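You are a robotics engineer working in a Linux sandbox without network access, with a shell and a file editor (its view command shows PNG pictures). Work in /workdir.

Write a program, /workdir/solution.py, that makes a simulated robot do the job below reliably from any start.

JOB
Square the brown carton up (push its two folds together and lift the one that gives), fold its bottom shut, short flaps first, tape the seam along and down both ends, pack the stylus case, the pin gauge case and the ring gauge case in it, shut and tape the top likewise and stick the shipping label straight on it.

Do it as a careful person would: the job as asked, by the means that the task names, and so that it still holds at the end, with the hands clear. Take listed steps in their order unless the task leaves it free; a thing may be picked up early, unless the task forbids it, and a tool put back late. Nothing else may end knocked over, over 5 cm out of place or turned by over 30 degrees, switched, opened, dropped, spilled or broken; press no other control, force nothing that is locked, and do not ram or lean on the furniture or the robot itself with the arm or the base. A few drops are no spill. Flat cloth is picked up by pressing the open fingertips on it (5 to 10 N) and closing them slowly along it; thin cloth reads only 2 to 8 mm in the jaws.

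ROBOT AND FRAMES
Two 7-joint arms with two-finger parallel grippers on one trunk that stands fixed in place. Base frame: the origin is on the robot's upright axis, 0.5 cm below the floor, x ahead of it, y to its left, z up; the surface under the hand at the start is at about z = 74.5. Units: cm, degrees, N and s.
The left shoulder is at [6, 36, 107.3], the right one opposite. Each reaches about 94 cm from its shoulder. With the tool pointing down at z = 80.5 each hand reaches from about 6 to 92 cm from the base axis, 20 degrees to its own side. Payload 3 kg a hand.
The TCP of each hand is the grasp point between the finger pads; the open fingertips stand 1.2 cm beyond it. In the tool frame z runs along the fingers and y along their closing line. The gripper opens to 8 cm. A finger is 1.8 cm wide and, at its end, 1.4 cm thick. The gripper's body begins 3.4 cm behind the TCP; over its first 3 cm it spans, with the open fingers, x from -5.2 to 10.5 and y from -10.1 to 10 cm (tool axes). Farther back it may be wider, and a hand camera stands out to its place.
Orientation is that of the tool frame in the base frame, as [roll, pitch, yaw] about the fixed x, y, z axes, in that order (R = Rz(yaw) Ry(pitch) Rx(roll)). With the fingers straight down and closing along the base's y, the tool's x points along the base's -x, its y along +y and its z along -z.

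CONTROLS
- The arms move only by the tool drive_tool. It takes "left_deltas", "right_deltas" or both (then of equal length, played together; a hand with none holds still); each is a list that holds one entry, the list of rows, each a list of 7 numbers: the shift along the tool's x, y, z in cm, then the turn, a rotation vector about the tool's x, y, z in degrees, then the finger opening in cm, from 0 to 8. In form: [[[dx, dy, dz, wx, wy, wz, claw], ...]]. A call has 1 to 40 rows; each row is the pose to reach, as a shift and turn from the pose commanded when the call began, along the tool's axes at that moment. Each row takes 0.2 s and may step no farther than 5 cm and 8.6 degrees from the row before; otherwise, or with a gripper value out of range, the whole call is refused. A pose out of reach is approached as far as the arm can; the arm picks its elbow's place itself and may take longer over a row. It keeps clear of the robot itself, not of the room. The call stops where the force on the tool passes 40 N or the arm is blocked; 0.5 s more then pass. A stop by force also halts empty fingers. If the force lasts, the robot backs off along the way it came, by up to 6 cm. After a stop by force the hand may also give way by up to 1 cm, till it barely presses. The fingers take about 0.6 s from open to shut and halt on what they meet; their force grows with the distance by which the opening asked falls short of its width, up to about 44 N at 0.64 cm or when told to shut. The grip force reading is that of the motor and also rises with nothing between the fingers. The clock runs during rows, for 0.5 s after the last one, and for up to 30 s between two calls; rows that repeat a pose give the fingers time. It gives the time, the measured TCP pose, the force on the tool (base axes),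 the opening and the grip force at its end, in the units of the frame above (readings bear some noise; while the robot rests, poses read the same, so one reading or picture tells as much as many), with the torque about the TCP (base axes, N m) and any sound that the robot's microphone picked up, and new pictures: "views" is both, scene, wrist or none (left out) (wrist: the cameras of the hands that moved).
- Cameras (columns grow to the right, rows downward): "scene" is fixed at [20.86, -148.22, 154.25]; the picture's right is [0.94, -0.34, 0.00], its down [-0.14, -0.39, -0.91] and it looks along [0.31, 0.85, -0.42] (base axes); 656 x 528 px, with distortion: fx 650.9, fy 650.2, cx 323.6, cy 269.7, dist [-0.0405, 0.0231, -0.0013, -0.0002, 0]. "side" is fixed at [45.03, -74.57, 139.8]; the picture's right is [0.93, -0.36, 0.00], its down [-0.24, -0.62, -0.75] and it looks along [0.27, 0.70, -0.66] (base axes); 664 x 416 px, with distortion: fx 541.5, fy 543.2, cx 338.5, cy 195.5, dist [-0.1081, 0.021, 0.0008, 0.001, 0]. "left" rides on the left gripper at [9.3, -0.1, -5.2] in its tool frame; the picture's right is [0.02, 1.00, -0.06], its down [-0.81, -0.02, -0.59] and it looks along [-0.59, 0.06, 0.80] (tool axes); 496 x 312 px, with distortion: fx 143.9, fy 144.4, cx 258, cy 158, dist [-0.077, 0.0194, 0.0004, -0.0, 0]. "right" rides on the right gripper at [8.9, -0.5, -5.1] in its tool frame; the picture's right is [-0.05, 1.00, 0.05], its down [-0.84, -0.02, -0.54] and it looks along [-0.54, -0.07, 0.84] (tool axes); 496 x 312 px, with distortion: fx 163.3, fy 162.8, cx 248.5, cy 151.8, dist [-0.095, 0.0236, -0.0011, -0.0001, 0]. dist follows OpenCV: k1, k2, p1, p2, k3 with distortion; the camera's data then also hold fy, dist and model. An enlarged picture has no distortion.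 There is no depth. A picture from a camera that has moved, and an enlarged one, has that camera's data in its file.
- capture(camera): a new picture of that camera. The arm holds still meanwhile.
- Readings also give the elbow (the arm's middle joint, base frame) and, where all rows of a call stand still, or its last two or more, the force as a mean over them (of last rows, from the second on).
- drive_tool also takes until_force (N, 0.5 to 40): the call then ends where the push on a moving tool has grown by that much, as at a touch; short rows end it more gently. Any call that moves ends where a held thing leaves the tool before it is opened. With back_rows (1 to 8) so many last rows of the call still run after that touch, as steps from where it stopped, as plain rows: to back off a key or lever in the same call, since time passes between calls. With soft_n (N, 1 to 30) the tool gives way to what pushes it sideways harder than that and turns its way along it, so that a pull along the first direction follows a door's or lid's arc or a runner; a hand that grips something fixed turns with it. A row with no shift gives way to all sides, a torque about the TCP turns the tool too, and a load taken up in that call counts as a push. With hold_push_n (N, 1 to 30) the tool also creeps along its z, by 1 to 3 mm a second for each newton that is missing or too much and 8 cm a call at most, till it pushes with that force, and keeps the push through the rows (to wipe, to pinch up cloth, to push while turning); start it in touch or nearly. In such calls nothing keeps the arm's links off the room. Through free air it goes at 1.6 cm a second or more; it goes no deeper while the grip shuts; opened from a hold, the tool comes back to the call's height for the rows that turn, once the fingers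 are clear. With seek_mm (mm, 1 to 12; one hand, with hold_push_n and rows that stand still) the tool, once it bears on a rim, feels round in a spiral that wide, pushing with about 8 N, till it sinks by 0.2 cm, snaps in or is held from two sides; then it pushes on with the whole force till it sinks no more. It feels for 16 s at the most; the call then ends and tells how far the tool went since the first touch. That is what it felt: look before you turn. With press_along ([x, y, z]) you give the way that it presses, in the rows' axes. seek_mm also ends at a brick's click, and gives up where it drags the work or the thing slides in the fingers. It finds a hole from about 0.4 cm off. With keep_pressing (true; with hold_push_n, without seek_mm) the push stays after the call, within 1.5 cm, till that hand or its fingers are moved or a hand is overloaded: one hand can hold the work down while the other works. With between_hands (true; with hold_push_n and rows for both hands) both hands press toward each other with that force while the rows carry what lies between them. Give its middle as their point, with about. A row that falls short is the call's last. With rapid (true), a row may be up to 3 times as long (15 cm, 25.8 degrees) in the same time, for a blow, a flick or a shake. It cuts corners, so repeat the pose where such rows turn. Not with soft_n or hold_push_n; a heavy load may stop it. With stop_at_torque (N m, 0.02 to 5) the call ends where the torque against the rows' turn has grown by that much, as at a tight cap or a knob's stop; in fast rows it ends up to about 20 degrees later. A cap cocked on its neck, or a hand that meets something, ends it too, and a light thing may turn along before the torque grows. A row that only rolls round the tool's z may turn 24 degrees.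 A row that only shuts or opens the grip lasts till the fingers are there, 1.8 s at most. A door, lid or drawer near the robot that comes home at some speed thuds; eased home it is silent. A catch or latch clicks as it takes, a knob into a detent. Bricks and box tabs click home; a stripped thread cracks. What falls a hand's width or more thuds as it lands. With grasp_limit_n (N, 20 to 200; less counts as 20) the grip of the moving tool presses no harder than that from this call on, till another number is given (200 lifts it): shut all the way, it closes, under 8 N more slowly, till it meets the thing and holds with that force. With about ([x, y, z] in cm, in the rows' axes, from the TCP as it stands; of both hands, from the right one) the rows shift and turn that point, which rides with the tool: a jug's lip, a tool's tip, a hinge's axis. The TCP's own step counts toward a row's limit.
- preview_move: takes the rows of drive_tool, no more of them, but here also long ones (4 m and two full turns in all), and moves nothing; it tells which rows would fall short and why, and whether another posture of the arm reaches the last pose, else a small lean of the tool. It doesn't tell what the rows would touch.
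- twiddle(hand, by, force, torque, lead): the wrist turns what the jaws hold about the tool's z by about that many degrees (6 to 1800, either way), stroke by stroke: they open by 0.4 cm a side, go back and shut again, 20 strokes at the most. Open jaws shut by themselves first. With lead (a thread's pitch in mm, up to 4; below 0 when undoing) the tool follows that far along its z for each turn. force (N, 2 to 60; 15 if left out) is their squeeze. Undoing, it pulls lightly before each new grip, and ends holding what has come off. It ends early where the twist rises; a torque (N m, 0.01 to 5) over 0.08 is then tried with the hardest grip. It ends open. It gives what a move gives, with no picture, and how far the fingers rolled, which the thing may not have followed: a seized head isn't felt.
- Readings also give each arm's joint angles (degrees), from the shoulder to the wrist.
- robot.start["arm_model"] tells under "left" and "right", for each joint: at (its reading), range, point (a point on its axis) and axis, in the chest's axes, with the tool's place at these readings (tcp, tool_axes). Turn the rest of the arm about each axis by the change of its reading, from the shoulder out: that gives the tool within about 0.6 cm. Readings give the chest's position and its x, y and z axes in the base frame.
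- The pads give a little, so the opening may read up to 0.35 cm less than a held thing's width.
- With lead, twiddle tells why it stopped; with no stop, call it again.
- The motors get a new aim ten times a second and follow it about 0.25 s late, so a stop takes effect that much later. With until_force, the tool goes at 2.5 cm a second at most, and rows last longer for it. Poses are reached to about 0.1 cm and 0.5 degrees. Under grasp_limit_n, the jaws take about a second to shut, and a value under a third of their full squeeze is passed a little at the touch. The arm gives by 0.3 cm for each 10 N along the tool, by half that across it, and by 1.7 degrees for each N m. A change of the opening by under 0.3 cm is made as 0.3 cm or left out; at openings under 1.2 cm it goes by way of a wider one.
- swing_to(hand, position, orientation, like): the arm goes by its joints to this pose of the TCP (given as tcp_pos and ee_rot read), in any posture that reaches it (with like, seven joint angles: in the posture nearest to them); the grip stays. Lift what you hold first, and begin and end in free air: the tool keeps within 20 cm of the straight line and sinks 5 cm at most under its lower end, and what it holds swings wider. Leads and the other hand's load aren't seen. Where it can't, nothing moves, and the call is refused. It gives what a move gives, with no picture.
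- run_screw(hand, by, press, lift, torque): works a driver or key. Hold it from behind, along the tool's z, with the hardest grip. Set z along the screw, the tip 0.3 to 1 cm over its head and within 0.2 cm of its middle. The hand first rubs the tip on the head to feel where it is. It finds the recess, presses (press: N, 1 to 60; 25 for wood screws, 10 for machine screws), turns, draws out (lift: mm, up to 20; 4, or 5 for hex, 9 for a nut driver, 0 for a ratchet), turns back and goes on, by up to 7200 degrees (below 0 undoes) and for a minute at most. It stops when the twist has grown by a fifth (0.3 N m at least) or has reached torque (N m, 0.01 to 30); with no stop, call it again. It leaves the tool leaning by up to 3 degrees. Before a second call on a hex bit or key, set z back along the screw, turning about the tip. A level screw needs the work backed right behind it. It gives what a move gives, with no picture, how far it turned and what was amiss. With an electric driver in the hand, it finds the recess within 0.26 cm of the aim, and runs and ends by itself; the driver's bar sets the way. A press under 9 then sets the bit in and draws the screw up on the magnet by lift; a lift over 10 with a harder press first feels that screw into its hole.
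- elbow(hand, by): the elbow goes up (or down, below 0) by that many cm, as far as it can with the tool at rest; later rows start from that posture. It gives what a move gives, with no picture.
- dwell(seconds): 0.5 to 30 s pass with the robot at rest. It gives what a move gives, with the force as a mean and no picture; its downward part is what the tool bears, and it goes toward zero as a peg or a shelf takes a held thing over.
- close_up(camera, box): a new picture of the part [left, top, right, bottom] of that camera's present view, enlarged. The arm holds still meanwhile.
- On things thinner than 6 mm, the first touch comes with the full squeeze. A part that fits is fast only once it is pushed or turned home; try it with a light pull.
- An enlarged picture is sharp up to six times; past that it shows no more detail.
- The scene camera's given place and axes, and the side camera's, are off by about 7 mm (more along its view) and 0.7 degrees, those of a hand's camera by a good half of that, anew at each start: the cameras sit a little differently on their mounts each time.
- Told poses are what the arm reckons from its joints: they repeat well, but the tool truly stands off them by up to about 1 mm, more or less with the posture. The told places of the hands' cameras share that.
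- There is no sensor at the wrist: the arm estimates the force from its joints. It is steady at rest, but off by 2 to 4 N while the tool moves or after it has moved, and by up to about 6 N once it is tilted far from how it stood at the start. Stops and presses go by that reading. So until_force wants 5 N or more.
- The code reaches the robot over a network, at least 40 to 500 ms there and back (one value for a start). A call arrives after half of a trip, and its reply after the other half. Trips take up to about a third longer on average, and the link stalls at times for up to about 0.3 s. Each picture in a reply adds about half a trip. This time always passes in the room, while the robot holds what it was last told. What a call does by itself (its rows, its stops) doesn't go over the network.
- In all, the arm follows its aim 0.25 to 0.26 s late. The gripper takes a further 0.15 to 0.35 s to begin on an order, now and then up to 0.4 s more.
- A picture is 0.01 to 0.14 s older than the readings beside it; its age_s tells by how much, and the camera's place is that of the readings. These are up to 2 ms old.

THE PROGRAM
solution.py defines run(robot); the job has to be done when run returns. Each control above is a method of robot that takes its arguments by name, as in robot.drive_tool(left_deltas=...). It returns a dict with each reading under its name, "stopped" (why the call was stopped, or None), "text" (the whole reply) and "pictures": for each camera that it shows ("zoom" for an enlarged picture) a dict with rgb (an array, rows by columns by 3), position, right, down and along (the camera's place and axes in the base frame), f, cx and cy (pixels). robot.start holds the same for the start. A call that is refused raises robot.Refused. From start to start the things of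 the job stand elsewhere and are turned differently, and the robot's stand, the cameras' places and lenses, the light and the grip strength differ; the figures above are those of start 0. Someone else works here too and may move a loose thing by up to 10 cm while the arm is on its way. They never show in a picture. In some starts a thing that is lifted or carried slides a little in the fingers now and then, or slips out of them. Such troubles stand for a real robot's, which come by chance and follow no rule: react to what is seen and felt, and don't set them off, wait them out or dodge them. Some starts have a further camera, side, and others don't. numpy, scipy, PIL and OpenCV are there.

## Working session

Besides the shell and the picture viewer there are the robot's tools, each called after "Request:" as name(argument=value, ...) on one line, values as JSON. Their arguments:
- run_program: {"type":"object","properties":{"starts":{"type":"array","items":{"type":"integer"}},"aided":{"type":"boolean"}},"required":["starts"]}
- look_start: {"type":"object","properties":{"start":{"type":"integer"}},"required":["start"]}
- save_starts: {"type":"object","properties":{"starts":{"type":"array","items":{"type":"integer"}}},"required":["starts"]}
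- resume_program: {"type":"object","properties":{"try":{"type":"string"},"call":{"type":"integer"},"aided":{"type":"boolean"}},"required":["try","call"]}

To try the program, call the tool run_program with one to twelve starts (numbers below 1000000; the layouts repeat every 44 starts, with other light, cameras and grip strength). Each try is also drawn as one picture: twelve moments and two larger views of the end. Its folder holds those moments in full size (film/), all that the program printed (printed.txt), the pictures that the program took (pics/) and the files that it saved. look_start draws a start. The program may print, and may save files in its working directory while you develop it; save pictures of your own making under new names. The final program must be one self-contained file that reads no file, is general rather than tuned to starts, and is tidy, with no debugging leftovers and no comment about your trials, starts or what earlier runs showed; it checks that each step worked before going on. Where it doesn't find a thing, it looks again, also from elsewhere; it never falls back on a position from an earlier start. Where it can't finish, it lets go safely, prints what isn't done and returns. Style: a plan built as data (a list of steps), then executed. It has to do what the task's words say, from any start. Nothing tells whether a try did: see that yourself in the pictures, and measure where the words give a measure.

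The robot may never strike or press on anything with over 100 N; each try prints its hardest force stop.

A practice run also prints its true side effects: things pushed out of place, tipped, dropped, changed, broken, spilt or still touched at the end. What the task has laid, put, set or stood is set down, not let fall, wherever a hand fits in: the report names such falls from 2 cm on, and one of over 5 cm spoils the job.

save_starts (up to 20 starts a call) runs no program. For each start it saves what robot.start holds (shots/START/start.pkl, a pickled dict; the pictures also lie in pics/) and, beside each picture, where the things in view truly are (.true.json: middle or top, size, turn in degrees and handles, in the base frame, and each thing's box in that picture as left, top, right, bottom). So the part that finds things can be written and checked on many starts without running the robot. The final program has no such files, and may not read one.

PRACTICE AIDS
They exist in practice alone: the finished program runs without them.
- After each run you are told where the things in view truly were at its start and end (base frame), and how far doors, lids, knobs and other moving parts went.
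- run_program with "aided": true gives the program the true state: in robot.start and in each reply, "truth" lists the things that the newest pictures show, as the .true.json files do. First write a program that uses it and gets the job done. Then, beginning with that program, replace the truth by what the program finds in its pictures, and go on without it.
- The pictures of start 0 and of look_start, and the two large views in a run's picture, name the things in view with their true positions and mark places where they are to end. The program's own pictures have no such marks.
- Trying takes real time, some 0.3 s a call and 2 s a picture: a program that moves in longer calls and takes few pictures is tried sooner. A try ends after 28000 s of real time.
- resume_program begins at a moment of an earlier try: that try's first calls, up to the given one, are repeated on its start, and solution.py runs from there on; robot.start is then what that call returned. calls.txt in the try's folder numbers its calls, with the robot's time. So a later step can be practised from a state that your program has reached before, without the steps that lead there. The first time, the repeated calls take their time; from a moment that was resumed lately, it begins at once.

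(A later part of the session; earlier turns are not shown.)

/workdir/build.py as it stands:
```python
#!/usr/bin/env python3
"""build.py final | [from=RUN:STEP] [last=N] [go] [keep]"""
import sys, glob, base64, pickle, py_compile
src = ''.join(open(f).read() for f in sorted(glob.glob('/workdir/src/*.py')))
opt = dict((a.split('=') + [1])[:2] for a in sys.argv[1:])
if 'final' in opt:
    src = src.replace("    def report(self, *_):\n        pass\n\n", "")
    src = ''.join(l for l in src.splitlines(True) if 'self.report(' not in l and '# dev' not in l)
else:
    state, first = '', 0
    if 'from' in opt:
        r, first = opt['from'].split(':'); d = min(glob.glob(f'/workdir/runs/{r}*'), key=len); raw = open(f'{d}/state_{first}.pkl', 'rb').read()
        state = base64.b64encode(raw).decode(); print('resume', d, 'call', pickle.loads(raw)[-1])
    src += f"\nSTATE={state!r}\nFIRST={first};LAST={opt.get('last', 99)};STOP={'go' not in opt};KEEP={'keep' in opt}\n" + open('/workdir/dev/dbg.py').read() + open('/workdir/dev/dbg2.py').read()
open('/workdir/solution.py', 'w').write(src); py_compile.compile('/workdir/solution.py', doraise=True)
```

```bash
cd /workdir && cat src/00*.py src/10_geom.py src/20_rig.py src/25_shapes.py 2>/dev/null
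```

```text
"""Square up a carton, shut and tape its bottom, pack three cases, shut and tape its top and label it.

The job is the list PLAN at the end of this file. Units are cm, degrees, N and s; poses are 4 x 4 matrices
in the base frame.
"""
from collections import namedtuple
from copy import copy
from itertools import product

import cv2
import numpy as np
from scipy import ndimage
from scipy.spatial.transform import Rotation

X, Y, Z = np.eye(3)
LEFT, RIGHT = HANDS = ('left', 'right')
SIDE = {LEFT: 1, RIGHT: -1}
OTHER = {LEFT: RIGHT, RIGHT: LEFT}


class Failed(Exception):
    """A step did not do what it should."""


class Jolt(Failed):
    """The force on a hand has stopped a move."""


class OutOfReach(Failed):
    """An arm could not follow its way."""


# ---------------------------------------------------------------- geometry

def sin(degrees):
    return np.sin(np.radians(degrees))


def cos(degrees):
    return np.cos(np.radians(degrees))


def wrap(degrees, period=360):
    return (degrees + period / 2) % period - period / 2


def ramp(value, zero, one):
    return np.clip((value - zero) / (one - zero), 0, 1)


def unit(v):
    return np.asarray(v, float) / np.linalg.norm(v)


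def heading(yaw):
    return np.array([cos(yaw), sin(yaw), 0.])


def bearing(v):
    return np.degrees(np.arctan2(v[1], v[0]))


def rot(axis, degrees):
    return cv2.Rodrigues(unit(axis) * np.radians(degrees))[0]


def pose(place, turn=np.eye(3)):
    T = np.eye(4)
    T[:3, :3], T[:3, 3] = turn, place
    return T


def level(x, y, z, yaw):
    return pose([x, y, z], rot(Z, yaw))


def inverse(T):
    return pose(-T[:3, :3].T @ T[:3, 3], T[:3, :3].T)


def apply(T, points):
    return np.asarray(points, float) @ T[:3, :3].T + T[:3, 3]


def spread(frames, points):
    """The points in each of many frames."""
    return points @ np.swapaxes(frames[..., :3, :3], -1, -2) + frames[..., None, :3, 3]


def axes(z, x):
    """The tool's turn with its fingers along z and its camera toward x."""
    z = unit(z)
    x = unit(x - z * (x @ z))
    return np.column_stack([x, np.cross(z, x), z])


def down(yaw):
    """Fingers straight down, the camera looking along the yaw."""
    return axes(-Z, -heading(yaw))


def leaning(toward, lean):
    """Fingers tipped out of the vertical toward a level direction, the camera on the upper side."""
    return axes(toward * sin(lean) - Z * cos(lean), toward * cos(lean) + Z * sin(lean))


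def shifted(T, by):
    return pose(T[:3, 3] + by, T[:3, :3])


def apart(A, B):
    """The distance and the angle between two poses."""
    turn = np.clip((np.trace(A[:3, :3].T @ B[:3, :3]) - 1) / 2, -1, 1)
    return np.linalg.norm(A[:3, 3] - B[:3, 3]), np.degrees(np.arccos(turn))


def blend(A, B, share):
    turn = cv2.Rodrigues(A[:3, :3].T @ B[:3, :3])[0]
    return pose(A[:3, 3] + share * (B[:3, 3] - A[:3, 3]), A[:3, :3] @ cv2.Rodrigues(share * turn)[0])


def block(xs, ys, zs):
    return np.array(list(product(xs, ys, zs)), float)


def drum(x, y, radius, zs):
    return np.array([[x + radius * cos(a), y + radius * sin(a), z] for a in range(0, 360, 18) for z in zs])


# ---------------------------------------------------------------- the robot

FINGERTIP = 1.2
SHOULDER = {hand: np.array([6, 36 * SIDE[hand], 107.3]) for hand in HANDS}
POSTURE = [0., 0., 0., 120., 0., 60., 0.]


def stretch(hand, tools):
    """How far the wrist is from the shoulder, for one tool pose or many."""
    along = tools[..., :3, 2]
    arm = tools[..., :3, 3] - 20.7 * along - SHOULDER[hand]
    return np.hypot((arm * along).sum(-1), np.linalg.norm(np.cross(arm, along), axis=-1) - 8.8)


def within(hand, T, longest):
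    """A pose, drawn toward the shoulder until the arm is stretched no farther than that."""
    options = np.array([shifted(T, -by * heading(bearing(T[:3, 3] - SHOULDER[hand]))) for by in range(30)])
    return options[np.maximum(stretch(hand, options), longest).argmin()]


def rows(start, way):
    """A list of (pose, opening) as the rows that the robot takes."""
    steps = [(inverse(start) @ T, opening) for T, opening in way]
    return [[[float(v) for v in (*D[:3, 3], *Rotation.from_matrix(D[:3, :3]).as_rotvec(degrees=True), opening)]
             for D, opening in steps]]


class Rig:
    """The two hands and their cameras, driven by poses."""

    def __init__(self, robot):
        self.robot, self.reading, self.heard = robot, robot.start, ''
        self.aim = {hand: self.tool(hand) for hand in HANDS}
        self.claw = {hand: 8. for hand in HANDS}
        self.eyes = {hand: {'mount': np.zeros(6)} for hand in HANDS}

    def tool(self, hand):
        turn = Rotation.from_euler('xyz', self.reading[hand + '_ee_rot'], degrees=True)
        return pose(self.reading[hand + '_tcp_pos'], turn.as_matrix())

    def force(self, hand):
        return np.array(self.reading[hand + '_contact_force'])

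    def squeeze(self):
        """How hard the hands press toward each other."""
        return (self.force(LEFT) - self.force(RIGHT)) @ unit((self.tool(LEFT) - self.tool(RIGHT))[:3, 3]) / 2

    def opening(self, hand):
        return self.reading[hand + '_finger_gap']

    def call(self, control, **arguments):
        try:
            reply = getattr(self.robot, control)(**arguments)
        except self.robot.Refused as refusal:
            raise Failed(f'{control} was refused: {refusal}') from None
        if 'left_tcp_pos' in reply:
            self.reading = reply
            self.heard += ' '.join(line for line in reply['text'].splitlines() if line.startswith('heard'))
        return reply

    def move(self, ways, speed=20, spin=42, **options):
        """Lead the hands in step through their stations, each a pose or (pose, opening).

        Speed is in cm/s and spin in degrees/s. Tells whether a touch that was asked for ended the move."""
        ways = {hand: way if isinstance(way, list) else [way] for hand, way in ways.items()}
        paths = {hand: [(self.aim[hand], self.claw[hand])] for hand in ways}
        for k in range(max(map(len, ways.values()))):
            legs = {}
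            for hand, way in ways.items():
                start, opening = paths[hand][-1]
                goal = way[min(k, len(way) - 1)]
                legs[hand] = (start, *goal) if isinstance(goal, tuple) else (start, goal, opening)
            seconds = max(np.divide(apart(start, goal), (speed, spin)).max() for start, goal, _ in legs.values())
            count = max(int(np.ceil(seconds / .2)), 1)
            for hand, (start, goal, opening) in legs.items():
                paths[hand] += [(blend(start, goal, (n + 1) / count), opening) for n in range(count)]
        return self.follow({hand: path[1:] for hand, path in paths.items()}, options, jolts=int(speed < 8))

    def follow(self, paths, options, jolts):
        """Play rows call by call, going on after so many jolts: card that snaps into place can stop a slow move."""
        while all(paths.values()):
            count = min([40] + [k for hand, path in paths.items() for k, (T, _) in enumerate(path[:40])
                                if apart(self.aim[hand], T)[1] > 165])
            try:
                if self.drive({hand: path[:count] for hand, path in paths.items()}, options):
                    return True
            except Jolt:
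                misses = np.max([[sum(apart(self.aim[hand], T)) for T, _ in path[:count]] for hand, path in paths.items()], 0)
                if not jolts or misses.min() > 3:
                    raise
                return self.follow({hand: path[misses.argmin():] for hand, path in paths.items()}, options, jolts - 1)
            paths = {hand: path[count - 1:] if path[count:] else [] for hand, path in paths.items()}
        return False

    def drive(self, paths, options):
        deltas = {hand + '_deltas': rows(self.aim[hand], path) for hand, path in paths.items()}
        reply = self.call('drive_tool', **deltas, **options)
        stopped, short = reply['stopped'], False
        for hand, path in paths.items():
            self.aim[hand], self.claw[hand] = path[-1]
            distance, angle = apart(self.aim[hand], self.tool(hand))
            beyond = f'{hand} hand out of reach' in reply['text']
            short |= beyond and (distance > 1.2 or angle > 6)
            if stopped or (distance > .35 or angle > 1.5) and (beyond or np.linalg.norm(self.force(hand)) < 4):
                self.aim[hand] = self.tool(hand)
        if stopped and 'as was asked' not in stopped:
            raise (Jolt if 'passed its limit' in stopped and 'other arm' not in stopped else Failed)(stopped)
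        if short and not stopped:
            raise OutOfReach('a pose is out of reach')
        return bool(stopped)

    def shift(self, hand, by, speed=20, **options):
        return self.move({hand: shifted(self.aim[hand], by)}, speed, **options)

    def press(self, hand, way, force, step=.2, sound=None):
        """Creep along a direction until the push has grown by a force or a sound is heard. Gives the shift."""
        idle, self.heard = self.force(hand), ''
        for count in range(1, 11):
            self.shift(hand, step * way)
            if (idle - self.force(hand)) @ way > force or sound and sound in self.heard:
                return count * step * way
        raise Failed(f'the {hand} hand feels nothing where it should')

    def wait(self, seconds):
        self.call('dwell', seconds=seconds)

    def grip(self, hand, opening, **options):
        self.move({hand: [(self.aim[hand], opening)] * 3}, **options)
        return self.opening(hand)

    def swing(self, hand, T):
        """Go to a pose by the joints, into the arm's easiest posture."""
        self.call('swing_to', hand=hand, position=T[:3, 3].tolist(), like=POSTURE,
                  orientation=Rotation.from_matrix(T[:3, :3]).as_euler('xyz', degrees=True).tolist())
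        self.aim[hand] = self.tool(hand)

    def look(self, hand, at=None):
        """A picture of a hand's camera, enlarged round some points if they are given."""
        eye, tool = self.eyes[hand], self.tool(hand)
        if at is None:
            picture = self.call('capture', camera=hand)['pictures'][hand]
            eye['last'] = View(picture, self.tool(hand), self.opening(hand), eye)
            return eye['last']
        last = eye['last']
        pixels = last.pixels(last.flat(apply(last.tool @ inverse(tool), at)))
        size = np.array(last.clear.shape[::-1])
        half = size * np.clip((np.ptp(pixels, axis=0) / size).max() * .75, 1 / 12, 1 / 2)
        middle = np.clip((pixels.min(0) + pixels.max(0)) / 2, half, size - half)
        box = np.r_[middle - half, middle + half].round().astype(int).tolist()
        return View(self.call('close_up', camera=hand, box=box)['pictures']['zoom'], tool, self.opening(hand), eye)


# ---------------------------------------------------------------- shapes of the hand and the things

def hand_parts(opening):
    """Convex parts that enclose the fingers and the gripper's body, in the tool frame."""
    inner = opening / 2 - .4
    fingers = [np.r_[block((-1.3, 1.3), (s * inner, s * (inner + 2.2)), (1.7,)),
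                     block((-1.6, 1.6), (s * inner, s * (inner + 3.8)), (-3.5,))] for s in (1, -1)]
    return fingers + [block((-3, 2.6), (-10.4, 10.4), (-3.2, -5))]


def hand_points(opening):
    """Points on the fingers, the gripper, its camera and the wrist, in the tool frame."""
    fingers = [block((-.9, .9), (-y, y), (z,)) for y, z in np.linspace((opening / 2 + 1.4, 1.2), (opening / 2 + 2.6, -2.7), 5)]
    return np.concatenate([*fingers, block((-1.9, 1.9), np.linspace(-10.2, 10.2, 21), (-3.5,)),
                           block((-2.4, 2.4), (-10.2, -7, 7, 10.2), (-5, -7, -9)), block((-5.2,), (-2, 2), (-5, -9.5)),
                           block((4, 6), (0,), (-4.7,)), block((8, 10.5), (-1.2, 1.2), (-4, -6.4)),
                           drum(0, 0, 5.5, (-14, -20, -27))[::2]])


def skin(bodies):
    """Points spread through convex bodies."""
    return np.concatenate([np.linspace(body[:, None], body, 9).reshape(-1, 3) for body in bodies])


def flat_carton(values):
    """The flat carton. Its x runs from the fold that stays to the fold that gives."""
    x, y, yaw, z, length, breadth, width = values
    a, b, wall, rise = length / 2, breadth / 2, (breadth - width) / 2, .035 * width

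    def slab(start, end, half, low, high, thickness=.4):
        return np.r_[block((start,), (-half, half), (low, low + thickness)), block((end,), (-half, half), (high, high + thickness))]
    parts = (slab(-a, a, wall, 0, rise, .8),
             slab(.35 - a, a - width - .35, b, 0, 0), slab(a - width + .35, a - .35, b - .45, 0, rise),
             slab(.35 - a, width - a - .35, b - .45, .4, rise + .4), slab(width - a + .35, a - .35, b, rise + .4, rise + .4))
    return [apply(level(x, y, z, yaw), part) for part in parts]


class Size(namedtuple('Size', 'length width height')):
    """The carton's measures between its creases."""

    @property
    def flap(self):
        return self.width / 2 + .2

    @property
    def tube(self):
        return self.height + 2 * self.flap


FLOOR = .75  # the height of the carton's floor on its two layers of flaps


def open_carton(size, rim, lying=False):
    """The shape of the opened carton, its x along the seam and its upper flaps hinged at the height rim.

    Its values are x, y, yaw, z, the angle of its corners and the bends of the short and the long flaps."""
    def shape(values):
        x, y, yaw, z, corner, short, long = values
        along, across = size.length / 2 * X, size.width / 2 * heading(corner)
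        walls, flaps, slab = [], [], block((-1, 1), (-1, 1), (0, 1))
        for side, (out, hinge, bend, drop) in product((1, -1), ((along, across, short, .4), (across, along, long, 0))):
            inward = -side * unit(out - unit(hinge) * (out @ unit(hinge)))
            foot = side * out - .2 * inward
            edges = [hinge - .35 * unit(hinge), .2 * (inward * cos(bend) - Z * sin(bend)),
                     size.flap * (inward * sin(bend) + Z * cos(bend))]
            walls.append(foot + slab @ [hinge, .2 * inward, (rim if short else rim + size.flap - .2) * Z])
            flaps.append(foot + (rim - drop) * Z + slab @ edges)
        parts = [np.concatenate(walls)] + flaps * bool(short)
        frame = level(x, y, z, yaw) @ (tipped(size, corner, 90) if lying else np.eye(4))
        return [apply(frame, part) for part in parts]
    return shape


def tipped(size, corner, tilt):
    """The standing carton's frame when it is tipped about its seam and just touches the bench."""
    middle = size.tube / 2 * cos(tilt) + (size.width * sin(corner) / 2 + .4) * sin(tilt)
    return pose(middle * Z, rot(X, tilt)) @ pose(-size.tube / 2 * Z)


def upright_at(x, y, yaw, z):
    """The values of a rigid thing: its place, its scale and whether it has fallen over."""
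    return np.array([x, y, yaw, z, 1., 0])


def rigid(upright, fallen):
    return lambda values: [apply(frame_of(values), part * values[4]) for part in (fallen if values[5] else upright)]


def frame_of(values):
    return level(*values[[0, 1, 3, 2]])


def box(length, width, height):
    slab = block((-.5, .5), (-.5, .5), (0, 1))
    return rigid([slab * [length, width, height]], [slab * [length, height, width]])


def flipped(*parts):
    return [part * [1, -1, -1] + 5.7 * Z for part in parts]


# The tape gun lies on its side; its x runs from the middle of the handle to the head.
HANDLE = block((-6, 6.8), (-1.1, 1.1), (1.4, 4.4))
ROLL = drum(12.8, 2.7, 5.5, (.5, 5.3))
HUB = drum(12.8, 2.7, 3.7, (5.4,))
BUTT, ROLLER = np.array([[-4.3, 0, 2.9], [23.4, -3.6, 2.9]])
PLATE = np.r_[drum(*ROLLER[:2], .9, (0, .3)), block((7.2, 14.2), (-2, 4.4), (0, .3))]
GUN_PARTS = HANDLE, ROLL, PLATE, np.r_[drum(*ROLLER[:2], 1.3, (.5, 5.3)), block((15,), (-2.5, 0), (.5, 5.3))]


def gun_grasp(along=5, depth=2.6, droop=8):
    """The right hand's pose on the gun's handle."""
    return pose([along, 0, depth], down(0) @ rot(Y, -droop))


# What a thing looks like, after how many degrees it looks the same again, and the room it takes up.
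Kind = namedtuple('Kind', 'shape colour symmetry bulk')
GUN, FEEDER, PINS, STYLI, RING = 'tape gun', 'label feeder', 'pin gauge case', 'stylus case', 'ring gauge case'
CASES = {STYLI: (10.8, 3.2, 2.55), PINS: (8.4, 4.5, 2.95), RING: (5.3, 5.3, 3.15)}
KINDS = {
    GUN: Kind(rigid([HANDLE, HUB], flipped(HANDLE, ROLL[(ROLL[:, 1] > 4) & (ROLL[:, 2] < 1)])), 'red', 360,
              rigid(GUN_PARTS, flipped(*GUN_PARTS))),
    FEEDER: Kind(box(11.4, 11.4, 7.4), 'black', 90, box(13.5, 13.5, 7.6)),
    PINS: Kind(box(*CASES[PINS]), 'red', 180, box(*CASES[PINS])),
    STYLI: Kind(box(*CASES[STYLI]), 'blue', 180, box(*CASES[STYLI])),
    RING: Kind(box(*CASES[RING]), 'brown', 90, box(*CASES[RING])),
}
FEEDER_TOP = 7.55
LABEL = Kind(box(11.4, 7.6, .02), 'white', 180, None)


def symmetry_of(kind, values):
    return int(max(kind.symmetry, 180 * values[5]))


def measures(name, values):
    """The length, width and height of a case as it lies, or those of the gun's handle."""
    return np.ptp(KINDS[name].shape(np.r_[0, 0, 0, 0, values[4:]])[0], axis=0)
```

```bash
cd /workdir && cat src/45_ways.py src/50_bench.py
```

```text
# ---------------------------------------------------------------- the hands' stations, in the carton's frame

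TAIL = 5  # how far the tape runs down each end


def placed(frame, stations):
    """Stations (pose, opening) of a frame, in the base frame."""
    if isinstance(stations, dict):
        return {hand: placed(frame, way) for hand, way in stations.items()}
    if isinstance(stations, list):
        return [placed(frame, station) for station in stations]
    return frame @ stations[0], stations[1]


def moved(station, by):
    return shifted(station[0], by), station[1]


def touching(turn, point, push):
    """The pose in which the fingertips' foremost edge pushes on a point."""
    edge = turn @ [.7 * np.sign(round(turn[:, 0] @ push, 6)), 0, 1]
    return pose(point - .2 * push - edge, turn)


def eyeing(target, yaw, slant, distance):
    """The pose whose camera looks at a target along a yaw, slanted out of the vertical."""
    turn = rot(Z, yaw) @ rot(Y, 34 - slant) @ down(0)
    return pose(target - distance * (heading(yaw) * sin(slant) - Z * cos(slant)) - turn @ [9, 0, -5], turn)


def stop_fold(size, squeeze, corner=0):
    """The left fingers as a stop for the lower fold. The carton only buckles open if they meet its very middle."""
    height, lean = (np.interp(corner, (12, 60, 76), run) for run in ((.5, .9, 2.2), (10, 20, 27)))
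    turn = rot(Y, -lean) @ down(0)
    return pose([squeeze - (size.length + size.width) / 2, 0, height] - turn @ [-.75, 0, 1.05], turn), 4


def lift_fold(size, corner, offset):
    """The edge of the right hand's outer pad on the fold that gives."""
    lean, opening = np.interp(corner, (12, 56, 76), (10, 24, 11)), np.interp(corner, (12, 64), (8, 4))
    fold = np.array([(size.length - size.width) / 2 + size.width * cos(corner), 0, .4 + size.width * sin(corner)])
    turn = axes(-X * sin(lean) - Z * cos(lean), -Y)
    return pose(fold + offset - turn @ [0, -opening / 2, FINGERTIP], turn), opening


def raise_tube(size, corner, tilt, lift):
    """The right hand on a short bottom flap of the carton while that is tipped upright."""
    across = heading(corner)
    pinch = pose((size.length / 2 + .2 / sin(corner)) * X + 2.7 * across + (size.tube - 1.1) * Z,
                 axes(-Z - across, -across))
    return shifted(tipped(size, corner, tilt) @ pinch, lift * Z)


def push_short(size, rim, hand, bend, off=0.):
    """One fingertip rolls on a short flap, the other stands round the sharp corner so that the carton can't turn away.

    The fingertip bears beside the flap's middle until the carton is square, and nearer to it from then on.
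    At the top of the carton, which is square already, both fingertips bear on the flap."""
    inward, opening = -SIDE[hand] * X, size.width / 2 - 1.5 + np.clip(off - 1.2, 0, 1.5)
    along, push = inward * sin(bend) + Z * cos(bend), inward * cos(bend) - Z * sin(bend)
    turn = leaning(inward, 68)
    aside, yaw = (2.2, np.interp(bend, (17, 40), (10, -1))) if rim > size.height + 1 else (-opening / 2, 0)
    hinge = (rim - .4) * Z + SIDE[hand] * ([size.length / 2 + .2, aside, 0] + opening / 2 * heading(90 + yaw))
    edge = hinge + 3.2 * along - (.4 + off + 1.4 * sin(max(22 - bend, 0))) * push
    return pose(edge - turn @ [-.7, 0, 1], rot(Z, yaw) @ turn), opening


def hold_down(span, flap, rest, last, side):
    """The way of a hand whose two fingertips follow the edges of two facing flaps down from their rest.

    Where the edges stand farther apart than the fingertips, one of them is brought in first."""
    def edge(y, bend):
        return y * (span / 2 + .2) * Y + rot(X, y * bend) @ [0, .2 * y, flap - .1] - .45 * Z

    def gap(first, second):
        return edge(side, first) - edge(-side, second)

    def astride(first, second):
        across = gap(first, second)
        return pose(edge(side, first) - across / 2, axes(side * np.cross(across, X), -X)) @ pose(-FINGERTIP * Z)
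    ahead = next((bend for bend in np.arange(rest, 75) if np.linalg.norm(gap(bend, rest)) < 9.1), 75)
    poised = shifted(astride(ahead, rest), -edge(side, ahead))
    bends = [(max(bend, ahead), bend) for bend in rest + (last - rest) * np.linspace(0, 1, 32) ** 2]
    gaps = np.linalg.norm([gap(*pair) for pair in bends], axis=1)
    return ([(pose(edge(side, bend), rot(X, -6 * side)) @ poised, 8) for bend in np.linspace(rest - 2, ahead, 6)]
            + [(astride(*pair), opening) for pair, opening in zip(bends, np.clip(8 + gaps - gaps[0], 1.5, 8))])


def hold_shorts(size, rim, rest=60):
    return placed(level(0, size.width / 2 - 4.2, rim - .4, -90), hold_down(size.length, size.flap, rest, 95, -1))


def hold_longs(size, rim, rest=40):
    return placed(pose([1.8 - size.length / 2, 0, rim]), hold_down(size.width, size.flap, rest, 90, 1))


def ride_long(size, rim, hand, bend, off=None):
    """A hand's fingers lying on a long flap's edge. They bear down on it, which keeps the carton from tipping."""
    inward = -SIDE[hand] * Y
    along, push = inward * sin(bend) + Z * cos(bend), inward * cos(bend) - Z * sin(bend)
    turn = leaning(inward, np.interp(bend, (10, 45, 70, 90), (86, 72, 62, 46)))
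    off = -np.interp(bend, (12, 30, 50, 80), (.8, .5, .3, .2)) if off is None else off
    point = -(size.width / 2 + .2) * inward + (rim + off) * Z + size.flap * along - .2 * push
    return pose(point - turn @ [-.9, 0, .2], turn), 8


def roll_tape(grasp, x, z, tilt):
    """The right hand with the gun upright over the seam and the middle of its roller at x and z."""
    turn = rot(Y, tilt) @ np.column_stack([-Z, X, -Y])
    return pose([x, 0, z] - turn @ ROLLER, turn) @ grasp, 0


def show_gun(size, grasp):
    """The gun upright beside the carton, clear of its flaps."""
    return moved(roll_tape(grasp, 0, size.tube + 3, 0), -12 * Y)


def tape_course(size, rim):
    """The roller's course as (x, z, tilt): up the far wall, along the seam, down the near wall and to the cut.

    It just clears each face; how far it has to be pressed on is felt."""
    end = size.length / 2 + .4
    far, above, near = end + 1.25, rim + 1.5, -end - 1.5
    return {'start': [(far + 2, rim + 4, 2), (far + 2, rim - TAIL, 2), (far, rim - TAIL, 2)],
            'up': [(far, rim - .2, 2)],
            'onto': [(far - .6, above, -3), (end - 2.2, above, -11)],
            'first': [(end - 3.5, above, -11)],
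            'along': [(.9 - end, above, -11)],
            'round': [(-end - .3, above, -25), (near - .4, rim + .6, -58), (near - .6, rim - .8, -65), (near, rim - .8, -65)],
            'down': [(near, rim - TAIL, -65)],
            'cut': [(near, rim - TAIL, tilt) for tilt in (-55, -45, -32)],
            'off': [(near - 3.5, rim - TAIL, -32), (near - 3.5, rim + 4, -32)]}


def steady(size, rim):
    """The left hand just over a long flap, leaning so far that the gun passes its camera."""
    return touching(leaning(-Y, 62), np.array([1, size.width / 2 - 1, rim + .3]), -Z), 7


def hold_label(tilt):
    """The left hand on the label's free end, which is bent up; in the label's frame."""
    return pose(-1.9 * X, axes(X * cos(tilt) - Z * sin(tilt), Y)) @ pose(-3.4 * Z)


def peel_label(*shifts):
    return [shifted(hold_label(35), [along, 0, up]) for along, up in shifts]


def label_place(size):
    """The label lies along the seam, mostly on the right flap and so near the end that the hand can hang over it."""
    return pose([min(9.1 - size.length / 2, 0), 4.9 - size.width / 2, size.height + .15])


def lay_label():
    """The left hand lets the hanging label down on its far edge and sinks round that edge."""
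    laid = hold_label(38)
    arc = [5.7 * X + np.interp(slope, (12, 35), (10.55, 10.95)) * (Z * sin(slope) - X * cos(slope)) for slope in (49, 40, 30, 20)]
    return [(pose(place, laid[:3, :3]), 0) for place in (arc[0] + 3 * Z, *arc, laid[:3, 3])]


def pin_label():
    """The right hand just over the label's edge, leaning so far that it passes under the left one."""
    return touching(leaning(heading(105), 65), np.array([2.5, -2.7, .3]), -Z), 0


def roll_over(size, hand, turn, roll, lift, off):
    """The hands astride two opposite corners, while the carton is turned and rolled about that diagonal.

    Only the pads hold on the card, and on a corner they touch it however the fingers are tilted."""
    corner, inward = np.array([size.length / 2 + .4, size.width / 2 + .4, 0]), -SIDE[hand] * heading(45)
    tilt, height = (np.interp(roll, (0, 180), run) for run in ((35, -20), (size.flap + 1.8, size.height - 1.3)))
    fingers = axes(inward * cos(tilt) - Z * sin(tilt), -Z)
    hold = pose(SIDE[hand] * corner + (1.5 - off - .85 * abs(sin(tilt))) * inward - FINGERTIP * fingers[:, 2], fingers)
    return pose((height + lift) * Z, rot(Z, turn) @ rot(corner, roll)) @ hold, 3


def top_flap(size, hand, long):
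    """The frame of the hinge of the short or long top flap that a hand works on; its x points outward."""
    outward = SIDE[hand] * (-Y if long else X)
    return pose((size[long] / 2 + .2) * outward + (size.height + .4 * long - .2) * Z, rot(Z, bearing(outward)))


def spread_flap(size, hand, long, flare, off=0.):
    """The fingertips inside a top flap, bending it outward."""
    push, _, along = rot(Y, flare).T
    point = (size.flap - 1.8) * along - (.2 + off) * push
    return top_flap(size, hand, long) @ touching(rot(Y, 20) @ down(180), point, push), 5


def gather_flap(size, hand, long, flare, off=0.):
    """Nearly upright fingers on the edge of a spread flap. From beneath they would lift the carton instead."""
    lean, overlap = np.interp(flare, (-25, 10, 40, 75), (22, 8, 8, 22)), np.interp(flare, (30, 70), (1.5, 2.3))
    turn = rot(Y, lean) @ down(180)
    edge = size.flap * rot(Y, flare)[:, 2] - overlap * rot(Y, min(flare, lean))[:, 2] + (.2 + off) * X
    return top_flap(size, hand, long) @ pose(edge - turn @ [-.9, 0, FINGERTIP], turn), 5


def berths(size, name, grasp, values):
    """The two poses, facing either way, in which a hand brings a case nearest to its place on the carton's floor.

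    The cases lie across the carton in a row. The gripper is too long to enter, but tilted it dips in with one end."""
    widths = {case: values[4] * CASES[case][1] for case in CASES}
    gap = min((size.length - sum(widths.values()) - 1) / 2, 3)
    length, width, _ = measures(name, values)
    end = size.length / 2 - gap - widths[name] / 2
    x = {STYLI: end, PINS: -end, RING: (widths[PINS] - widths[STYLI]) / 2}[name]
    points = np.r_[apply(grasp, hand_points(width + .7)), KINDS[name].shape(np.r_[0, 0, 0, 0, values[4:]])[0]]
    across = np.linspace(-1, 1, 5) * max((size.width - length) / 2 - 1.2, 0)
    for yaw in (90, -90):
        frames = np.array([pose([x, y, 0], rot(X, hang) @ rot(Y, roll) @ rot(Z, yaw))
                           for y, hang, roll in product(across, range(-33, 34, 3), range(-21, 22, 3))])
        swept = spread(frames, points)
        out = abs(swept[..., :2]) - np.divide(size[:2], 2) + .2
        below = np.where(out > 0, size.height + np.array([0, .4]) + .1 * np.minimum(out, size.flap), FLOOR).max(-1)
        lifts = (below - swept[..., 2]).max(1)
        yield shifted(frames[lifts.argmin()], lifts.min() * Z) @ grasp


# What a stage of the work needs: the hands' stations, the points that loads sweep, those that have to be on the
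# bench, the spots (x, y, yaw) to choose from, further points where no case may lie, and how little and how far an
# arm may be stretched.
Needs = namedtuple('Needs', 'stations swept footing spots room reach', defaults=[np.zeros((0, 3)), (27, 66)])


def spots_at(first_yaw, last_yaw):
    return block(range(40, 78, 2), range(-40, 21, 2), range(first_yaw, last_yaw + 1, 6))


def needs_to_open(size):
    half, stand = (size.length + size.width) / 2, pose([(cos(57) - 1) * size.width / 2, 0, 0])
    footing = block(np.linspace(-half, half, 18), np.linspace(-size.tube / 2, size.tube / 2, 13), (0,))
    return Needs({LEFT: [stop_fold(size, -2), stop_fold(size, 0, 60), stop_fold(size, -3, 76)],
                  RIGHT: [lift_fold(size, 2, 2 * X), lift_fold(size, 64, X), lift_fold(size, 130, -Z)]
                  + [(stand @ raise_tube(size, 57, tilt, 0) @ pose(-3 * Z), 3) for tilt in (90, 45, 0)]},
                 np.r_[footing, block((-half - 4,), np.linspace(-12, 12, 13), (4,))], footing * .85, spots_at(-122, -50))


def footing_of(size, margin=0.):
    return block(np.linspace(-1, 1, 12), np.linspace(-1, 1, 9), (0,)) * [size.length / 2 + margin, size.width / 2 + margin, 0]


def needs_for_shorts(size, rim):
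    stations = {hand: [push_short(size, rim, hand, 0, 4), push_short(size, rim, hand, 110)] for hand in HANDS}
    return Needs(stations, footing_of(size, 3), footing_of(size, 3), spots_at(60, 108))


def needs_to_seal(size, rim, grasp):
    course = [station for part in tape_course(size, rim).values() for station in (part[0], part[-1])]
    taping = [roll_tape(grasp, *station) for station in course]
    stations = {hand: [ride_long(size, rim, hand, bend) for bend in (0, 90)] for hand in HANDS}
    stations[LEFT] += [hold_shorts(size, rim)[-1], hold_longs(size, rim)[-1], steady(size, rim)]
    stations[RIGHT] += taping
    for hand in HANDS if rim > size.height + 1 else ():
        stations[hand] += [roll_over(size, hand, *step) for step in ((0, 0, 0, 3.5), (40, 90, 10, 0), (30, 180, 0, 3.5))]
    gun = np.concatenate([apply(T @ inverse(grasp), np.concatenate(GUN_PARTS)) for T, _ in taping])
    spots = spots_at(-6, 18)
    x, y, yaw = spots.T
    arms_pass = (x >= 52) & (np.maximum(yaw - 22, -16) <= y) & (y <= 2)
    return Needs(stations, np.r_[footing_of(size, 3), gun], footing_of(size, 4), spots[arms_pass], reach=(21, 68))


def needs_to_pack(size):
    stations = {hand: [station for long in (0, 1) for station in (
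        spread_flap(size, hand, long, 0), spread_flap(size, hand, long, 140), gather_flap(size, hand, long, 80, 2))]
        for hand in HANDS}
    stations[LEFT] += [(pose([x, 0, 18], down(90)), 0) for x in (-8, 8)]
    room = np.concatenate([drum(x, 0, size.width + 5, (0,)) for x in (-3, 3)] + [footing_of(size, 5)])
    return Needs(stations, footing_of(size, 5), footing_of(size, 2), spots_at(114, 150), room)


def needs_to_label(size, label):
    """Spots from which the carton doesn't block the way to the label on its feeder."""
    stations = placed(label_place(size), {LEFT: lay_label(), RIGHT: [pin_label(), moved(pin_label(), [2, -12, 3])]})
    hand = lowest(sweep((label @ T, 3) for T in peel_label((-4, -1.3), (0, -1.3))))
    spots = spots_at(-18, 18)
    gaps = [np.max(abs(apply(inverse(level(x, y, label[2, 3] - FEEDER_TOP, yaw)), hand)) - np.multiply(size, [.5, .5, 1]), 1).min()
            for x, y, yaw in spots]
    return Needs(stations, footing_of(size, 1), footing_of(size, 2), spots[(np.array(gaps) > 3.5) & (spots[:, 0] >= 48)])


# ---------------------------------------------------------------- room on the bench

def cells(points):
    return tuple(np.clip(np.int32(points[..., k] - AREA[0, 0, k] + .5), 0, AREA.shape[k] - 1) for k in (0, 1))


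def lowest(points):
    """The lowest of the points over each patch of ground."""
    points = points[np.argsort(points[:, 2])]
    return points[np.unique(np.floor(points[:, :2] / 1.5), axis=0, return_index=True)[1]]


def sweep(stations):
    return np.concatenate([apply(T, hand_points(opening)) for T, opening in stations])


def strain(hand, tools, shortest, longest):
    """By how much the worst of some poses is too near to the shoulder or too far from it."""
    lengths = stretch(hand, tools)
    return np.maximum(np.maximum(shortest - lengths, lengths - longest), 0).max(-1)


class Bench:
    """What stands where on the bench, and where there is room to work."""

    def __init__(self, z, edge, leaflet, clutter, things):
        self.z, self.edge, self.clutter, self.things = z, edge, clutter, things
        frame, half = leaflet
        self.leaflet = [apply(frame, block((0, 4), (-half, half), (k - 1.5, k))) for k in np.arange(1.5, 29, 1.5)]
        self.clutter &= self.heights(self.bulk(things), 6) <= z

    def bulk(self, names):
        return [body for name in names for body in KINDS[name].bulk(self.things[name])]

    def fixtures(self):
        return self.leaflet + self.bulk(name for name in self.things if name not in CASES)

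    def cases(self):
        return [name for name in CASES if name in self.things]

    def heights(self, bodies, margin):
        """How high the bodies reach within a margin of each cm of the area."""
        tops = np.zeros(AREA.shape[:2], np.float32)
        for body in sorted(bodies, key=lambda body: body[:, 2].max()):
            hull = cv2.convexHull(np.int32((body - AREA[0, 0])[:, 1::-1] * 16))
            cv2.fillConvexPoly(tops, hull, float(body[:, 2].max()), shift=4)
        return cv2.dilate(tops, cv2.getStructuringElement(cv2.MORPH_ELLIPSE, (2 * margin + 1,) * 2))

    def crowding(self, bodies, points, margins=(1, 2, 4)):
        """For each set of points, the share of the margins round the bodies that it enters."""
        at = cells(points)
        return np.mean([(self.heights(bodies, m)[at] + m / 2 > points[..., 2]).any(-1) for m in margins], 0)

    def overhang(self, points):
        return np.maximum(self.edge[1] - points @ self.edge[0], 0).max(-1)

    def trouble(self, points, room):
        """What it costs to sweep each set of points: fixtures must stay clear, cases in the room have to be set aside."""
        return (40 * self.crowding(self.fixtures(), points) ** 3
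                + sum(4 * self.crowding(self.bulk([name]), room, (2, 2, 2, 4)) for name in self.cases()))

    def in_the_way(self, points):
        return [name for name in self.cases() if self.crowding(self.bulk([name]), points, (2,))]

    def spot(self, needs, present, symmetry):
        """The best (x, y, yaw) for a stage of the work, and the points that the stage sweeps there."""
        spots = needs.spots.copy()
        frames = np.array([level(x, y, self.z, yaw) for x, y, yaw in spots])
        costs = (((spots[:, 2] - spots[:, 2].mean()) / 25) ** 2 + ((spots[:, 1] + 10) / 20) ** 2
                 + 4 * self.overhang(spread(frames, needs.footing)))
        spots[:, 2] = present[2] + wrap(spots[:, 2] - present[2], symmetry)
        effort = np.linalg.norm((spots - present) / [1, 1, 5], axis=1)
        spots[effort < 1.6] = present
        costs += .08 * effort + (effort >= 1.6)
        for hand, stations in needs.stations.items():
            costs += strain(hand, frames[:, None] @ np.array([T for T, _ in stations]), *needs.reach) ** 2 / 2
        points = lowest(np.r_[needs.swept, sweep(needs.stations[LEFT] + needs.stations[RIGHT])])
        few, room = np.argsort(costs)[:1500], np.r_[points, needs.room]
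        costs = costs[few] + self.trouble(spread(frames[few], points), spread(frames[few], room))
        x, y, yaw = best = spots[few[costs.argmin()]]
        self.cost = costs.min()  # dev
        return best, apply(level(x, y, self.z, yaw), room)

    def route(self, start, goal, footing):
        """Frames that slide a footing from one (x, y, yaw) to another, if need be turning it on a third spot."""
        def steps(*stops):
            return np.concatenate([np.linspace(a, b, 9)[1:] for a, b in zip(stops, stops[1:])])
        routes = [steps(*np.linspace(start, goal, 4))]
        for via in (start + goal)[:2] / 2 + block(range(-15, 16, 3), range(-18, 19, 3), (0,))[:, :2]:
            routes.append(steps(start, np.r_[via, start[2]], np.r_[via, goal[2]], goal))
        routes = np.array(routes)
        frames = np.array([[level(x, y, self.z, yaw) for x, y, yaw in route] for route in routes])
        points = spread(frames[:, 1:], footing).reshape(len(routes), -1, 3)
        costs = (.1 * np.linalg.norm(np.diff(routes[..., :2], axis=1), axis=2).sum(1) + self.trouble(points, points)
                 + 40 * (self.heights(self.fixtures(), 0)[cells(points)] > self.z).sum(1) ** .5
                 + 4 * self.overhang(frames[..., :3, 3] - 9 * self.edge[0]))
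        return list(frames[costs.argmin()]), points[costs.argmin()]

    def free_places(self, swept, bodies):
        """Places for a case on bare bench or mat, clear of swept points and bodies, each with its room."""
        taken = self.clutter | (self.heights(self.fixtures() + bodies, 2) > 0) | (AREA @ self.edge[0] < self.edge[1])
        low = np.zeros_like(taken)
        low[cells(swept[swept[:, 2] < self.z + 7])] = True
        room, distance = ndimage.distance_transform_edt(~taken), ndimage.distance_transform_edt(~low)
        free = ((room >= 7) & (distance >= 10))[::2, ::2]
        return AREA[::2, ::2][free] + self.z * Z, (np.minimum(room, 10) + np.minimum(distance, 24) / 3)[::2, ::2][free]
```

```bash
cd /workdir; ./build.py from=110_start26:16
```

```text
resume /workdir/runs/110_start26 call 301
```

Request:
resume_program(try="110_start26", call=301)

```text
start 26: the program ran to its end; ended at 793 s after 26 calls; force stops 2, the hardest at 49 N; side effects: parcel front top is still touched; picture: runs/113_start26/film.png
truly, at the start (base frame, cm): brown carton middle [49.2, -24.6, 73.4], turned -29.0 degrees; stylus case middle [58.0, -3.1, 74.6], turned 149.0 degrees; brown carton inside top [47.3, -28.0, 81.0], turned -29.0 degrees; pin gauge case middle [74.2, -7.5, 74.8], turned -27.0 degrees; ring gauge case middle [65.8, 9.9, 74.9], turned -70.0 degrees; shipping label middle [77.6, 3.6, 80.8], turned -94.0 degrees; brown carton left bottom flap middle [44.0, -30.7, 74.1], turned to 0.0 degrees (shut 90.0, open 0.0); label feeder middle [80.2, 3.5, 77.0], turned -94.0 degrees; brown carton front bottom flap middle [45.1, -31.8, 73.4], turned to 0.0 degrees (shut 90.0, open 0.0); brown carton back bottom flap middle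 [58.0, -39.0, 74.3], turned to 0.0 degrees (shut 90.0, open 0.0); brown carton left wall middle [47.9, -23.9, 74.1], turned to 2.0 degrees (shut 90.0, open 0.0); brown carton right bottom flap middle [59.5, -39.4, 73.7], turned to -0.0 degrees (shut 90.0, open 0.0); brown carton back wall middle [62.0, -31.8, 74.3], turned to 178.0 degrees (shut 90.0, open 0.0); brown carton left top flap middle [51.7, -17.0, 74.1], turned to 0.0 degrees (shut 90.0, open 0.0); brown carton front top flap middle [53.2, -17.4, 73.4], turned to 0.0 degrees (shut 90.0, open 0.0); brown carton back top flap middle [66.1, -24.6, 74.3], turned to 0.0 degrees (shut 90.0, open 0.0)
truly, at the end (base frame, cm): brown carton middle [57.3, -5.5, 77.9], turned 7.0 degrees; stylus case middle [64.7, -13.2, 75.3], turned -91.0 degrees; brown carton inside top [58.2, -13.0, 74.0], turned 7.0 degrees; pin gauge case middle [53.4, -12.5, 75.5], turned 97.0 degrees; ring gauge case middle [59.7, -11.3, 75.6], turned 2.0 degrees; shipping label middle [77.6, 3.6, 80.8], turned -94.0 degrees; brown carton front top flap middle [57.4, -6.0, 86.1], turned to 8.8 degrees (shut 90.0, open 0.0); brown carton right top flap middle [63.5, -12.3, 82.6], turned to 81.7 degrees (shut 90.0, open 0.0); brown carton left top flap middle [52.9, -13.6, 82.6], turned to 81.5 degrees (shut 90.0, open 0.0); brown carton back top flap middle [59.0, -19.2, 85.9], turned to 19.8 degrees (shut 90.0, open 0.0); brown carton right wall middle [67.2, -11.9, 77.9], turned to 89.9 degrees (shut 90.0, open 0.0); brown carton left wall middle [49.3, -14.1, 77.9], turned to 89.9 degrees (shut 90.0, open 0.0); brown carton back wall middle [59.1, -20.5, 77.9], turned to 90.1 degrees (shut 90.0, open 0.0); brown carton front bottom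 flap middle [57.8, -9.2, 73.4], turned to 90.0 degrees (shut 90.0, open 0.0); brown carton left bottom flap middle [53.0, -13.6, 73.8], turned to 89.7 degrees (shut 90.0, open 0.0); brown carton back bottom flap middle [58.7, -16.8, 73.4], turned to 90.0 degrees (shut 90.0, open 0.0)
truly, parts that move: brown carton left bottom flap turns from 90 (shut) to 0 (open) degrees: 0 at the start, 0 to 109.7 on the way, 89.7 at the end; brown carton front bottom flap turns from 90 (shut) to 0 (open) degrees: 0 at the start, -1.6 to 90.3 on the way, 90 at the end; brown carton back bottom flap turns from 90 (shut) to 0 (open) degrees: 0 at the start, -0.4 to 90.3 on the way, 90 at the end; brown carton left wall turns from 90 (shut) to 0 (open) degrees: 2 at the start, 2 to 135 on the way, 89.9 at the end; brown carton right bottom flap turns from 90 (shut) to 0 (open) degrees: -0 at the start, -3.4 to 109 on the way, 89.7 at the end; brown carton back wall turns from 90 (shut) to 0 (open) degrees: 178 at the start, 45 to 178 on the way, 90.1 at the end; brown carton left top flap turns from 90 (shut) to 0 (open) degrees: 0 at the start, -139.2 to 109.4 on the way, 81.5 at the end; brown carton front top flap turns from 90 (shut) to 0 (open) degrees: 0 at the start, -140.8 to 20.3 on the way, 8.8 at the end
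```

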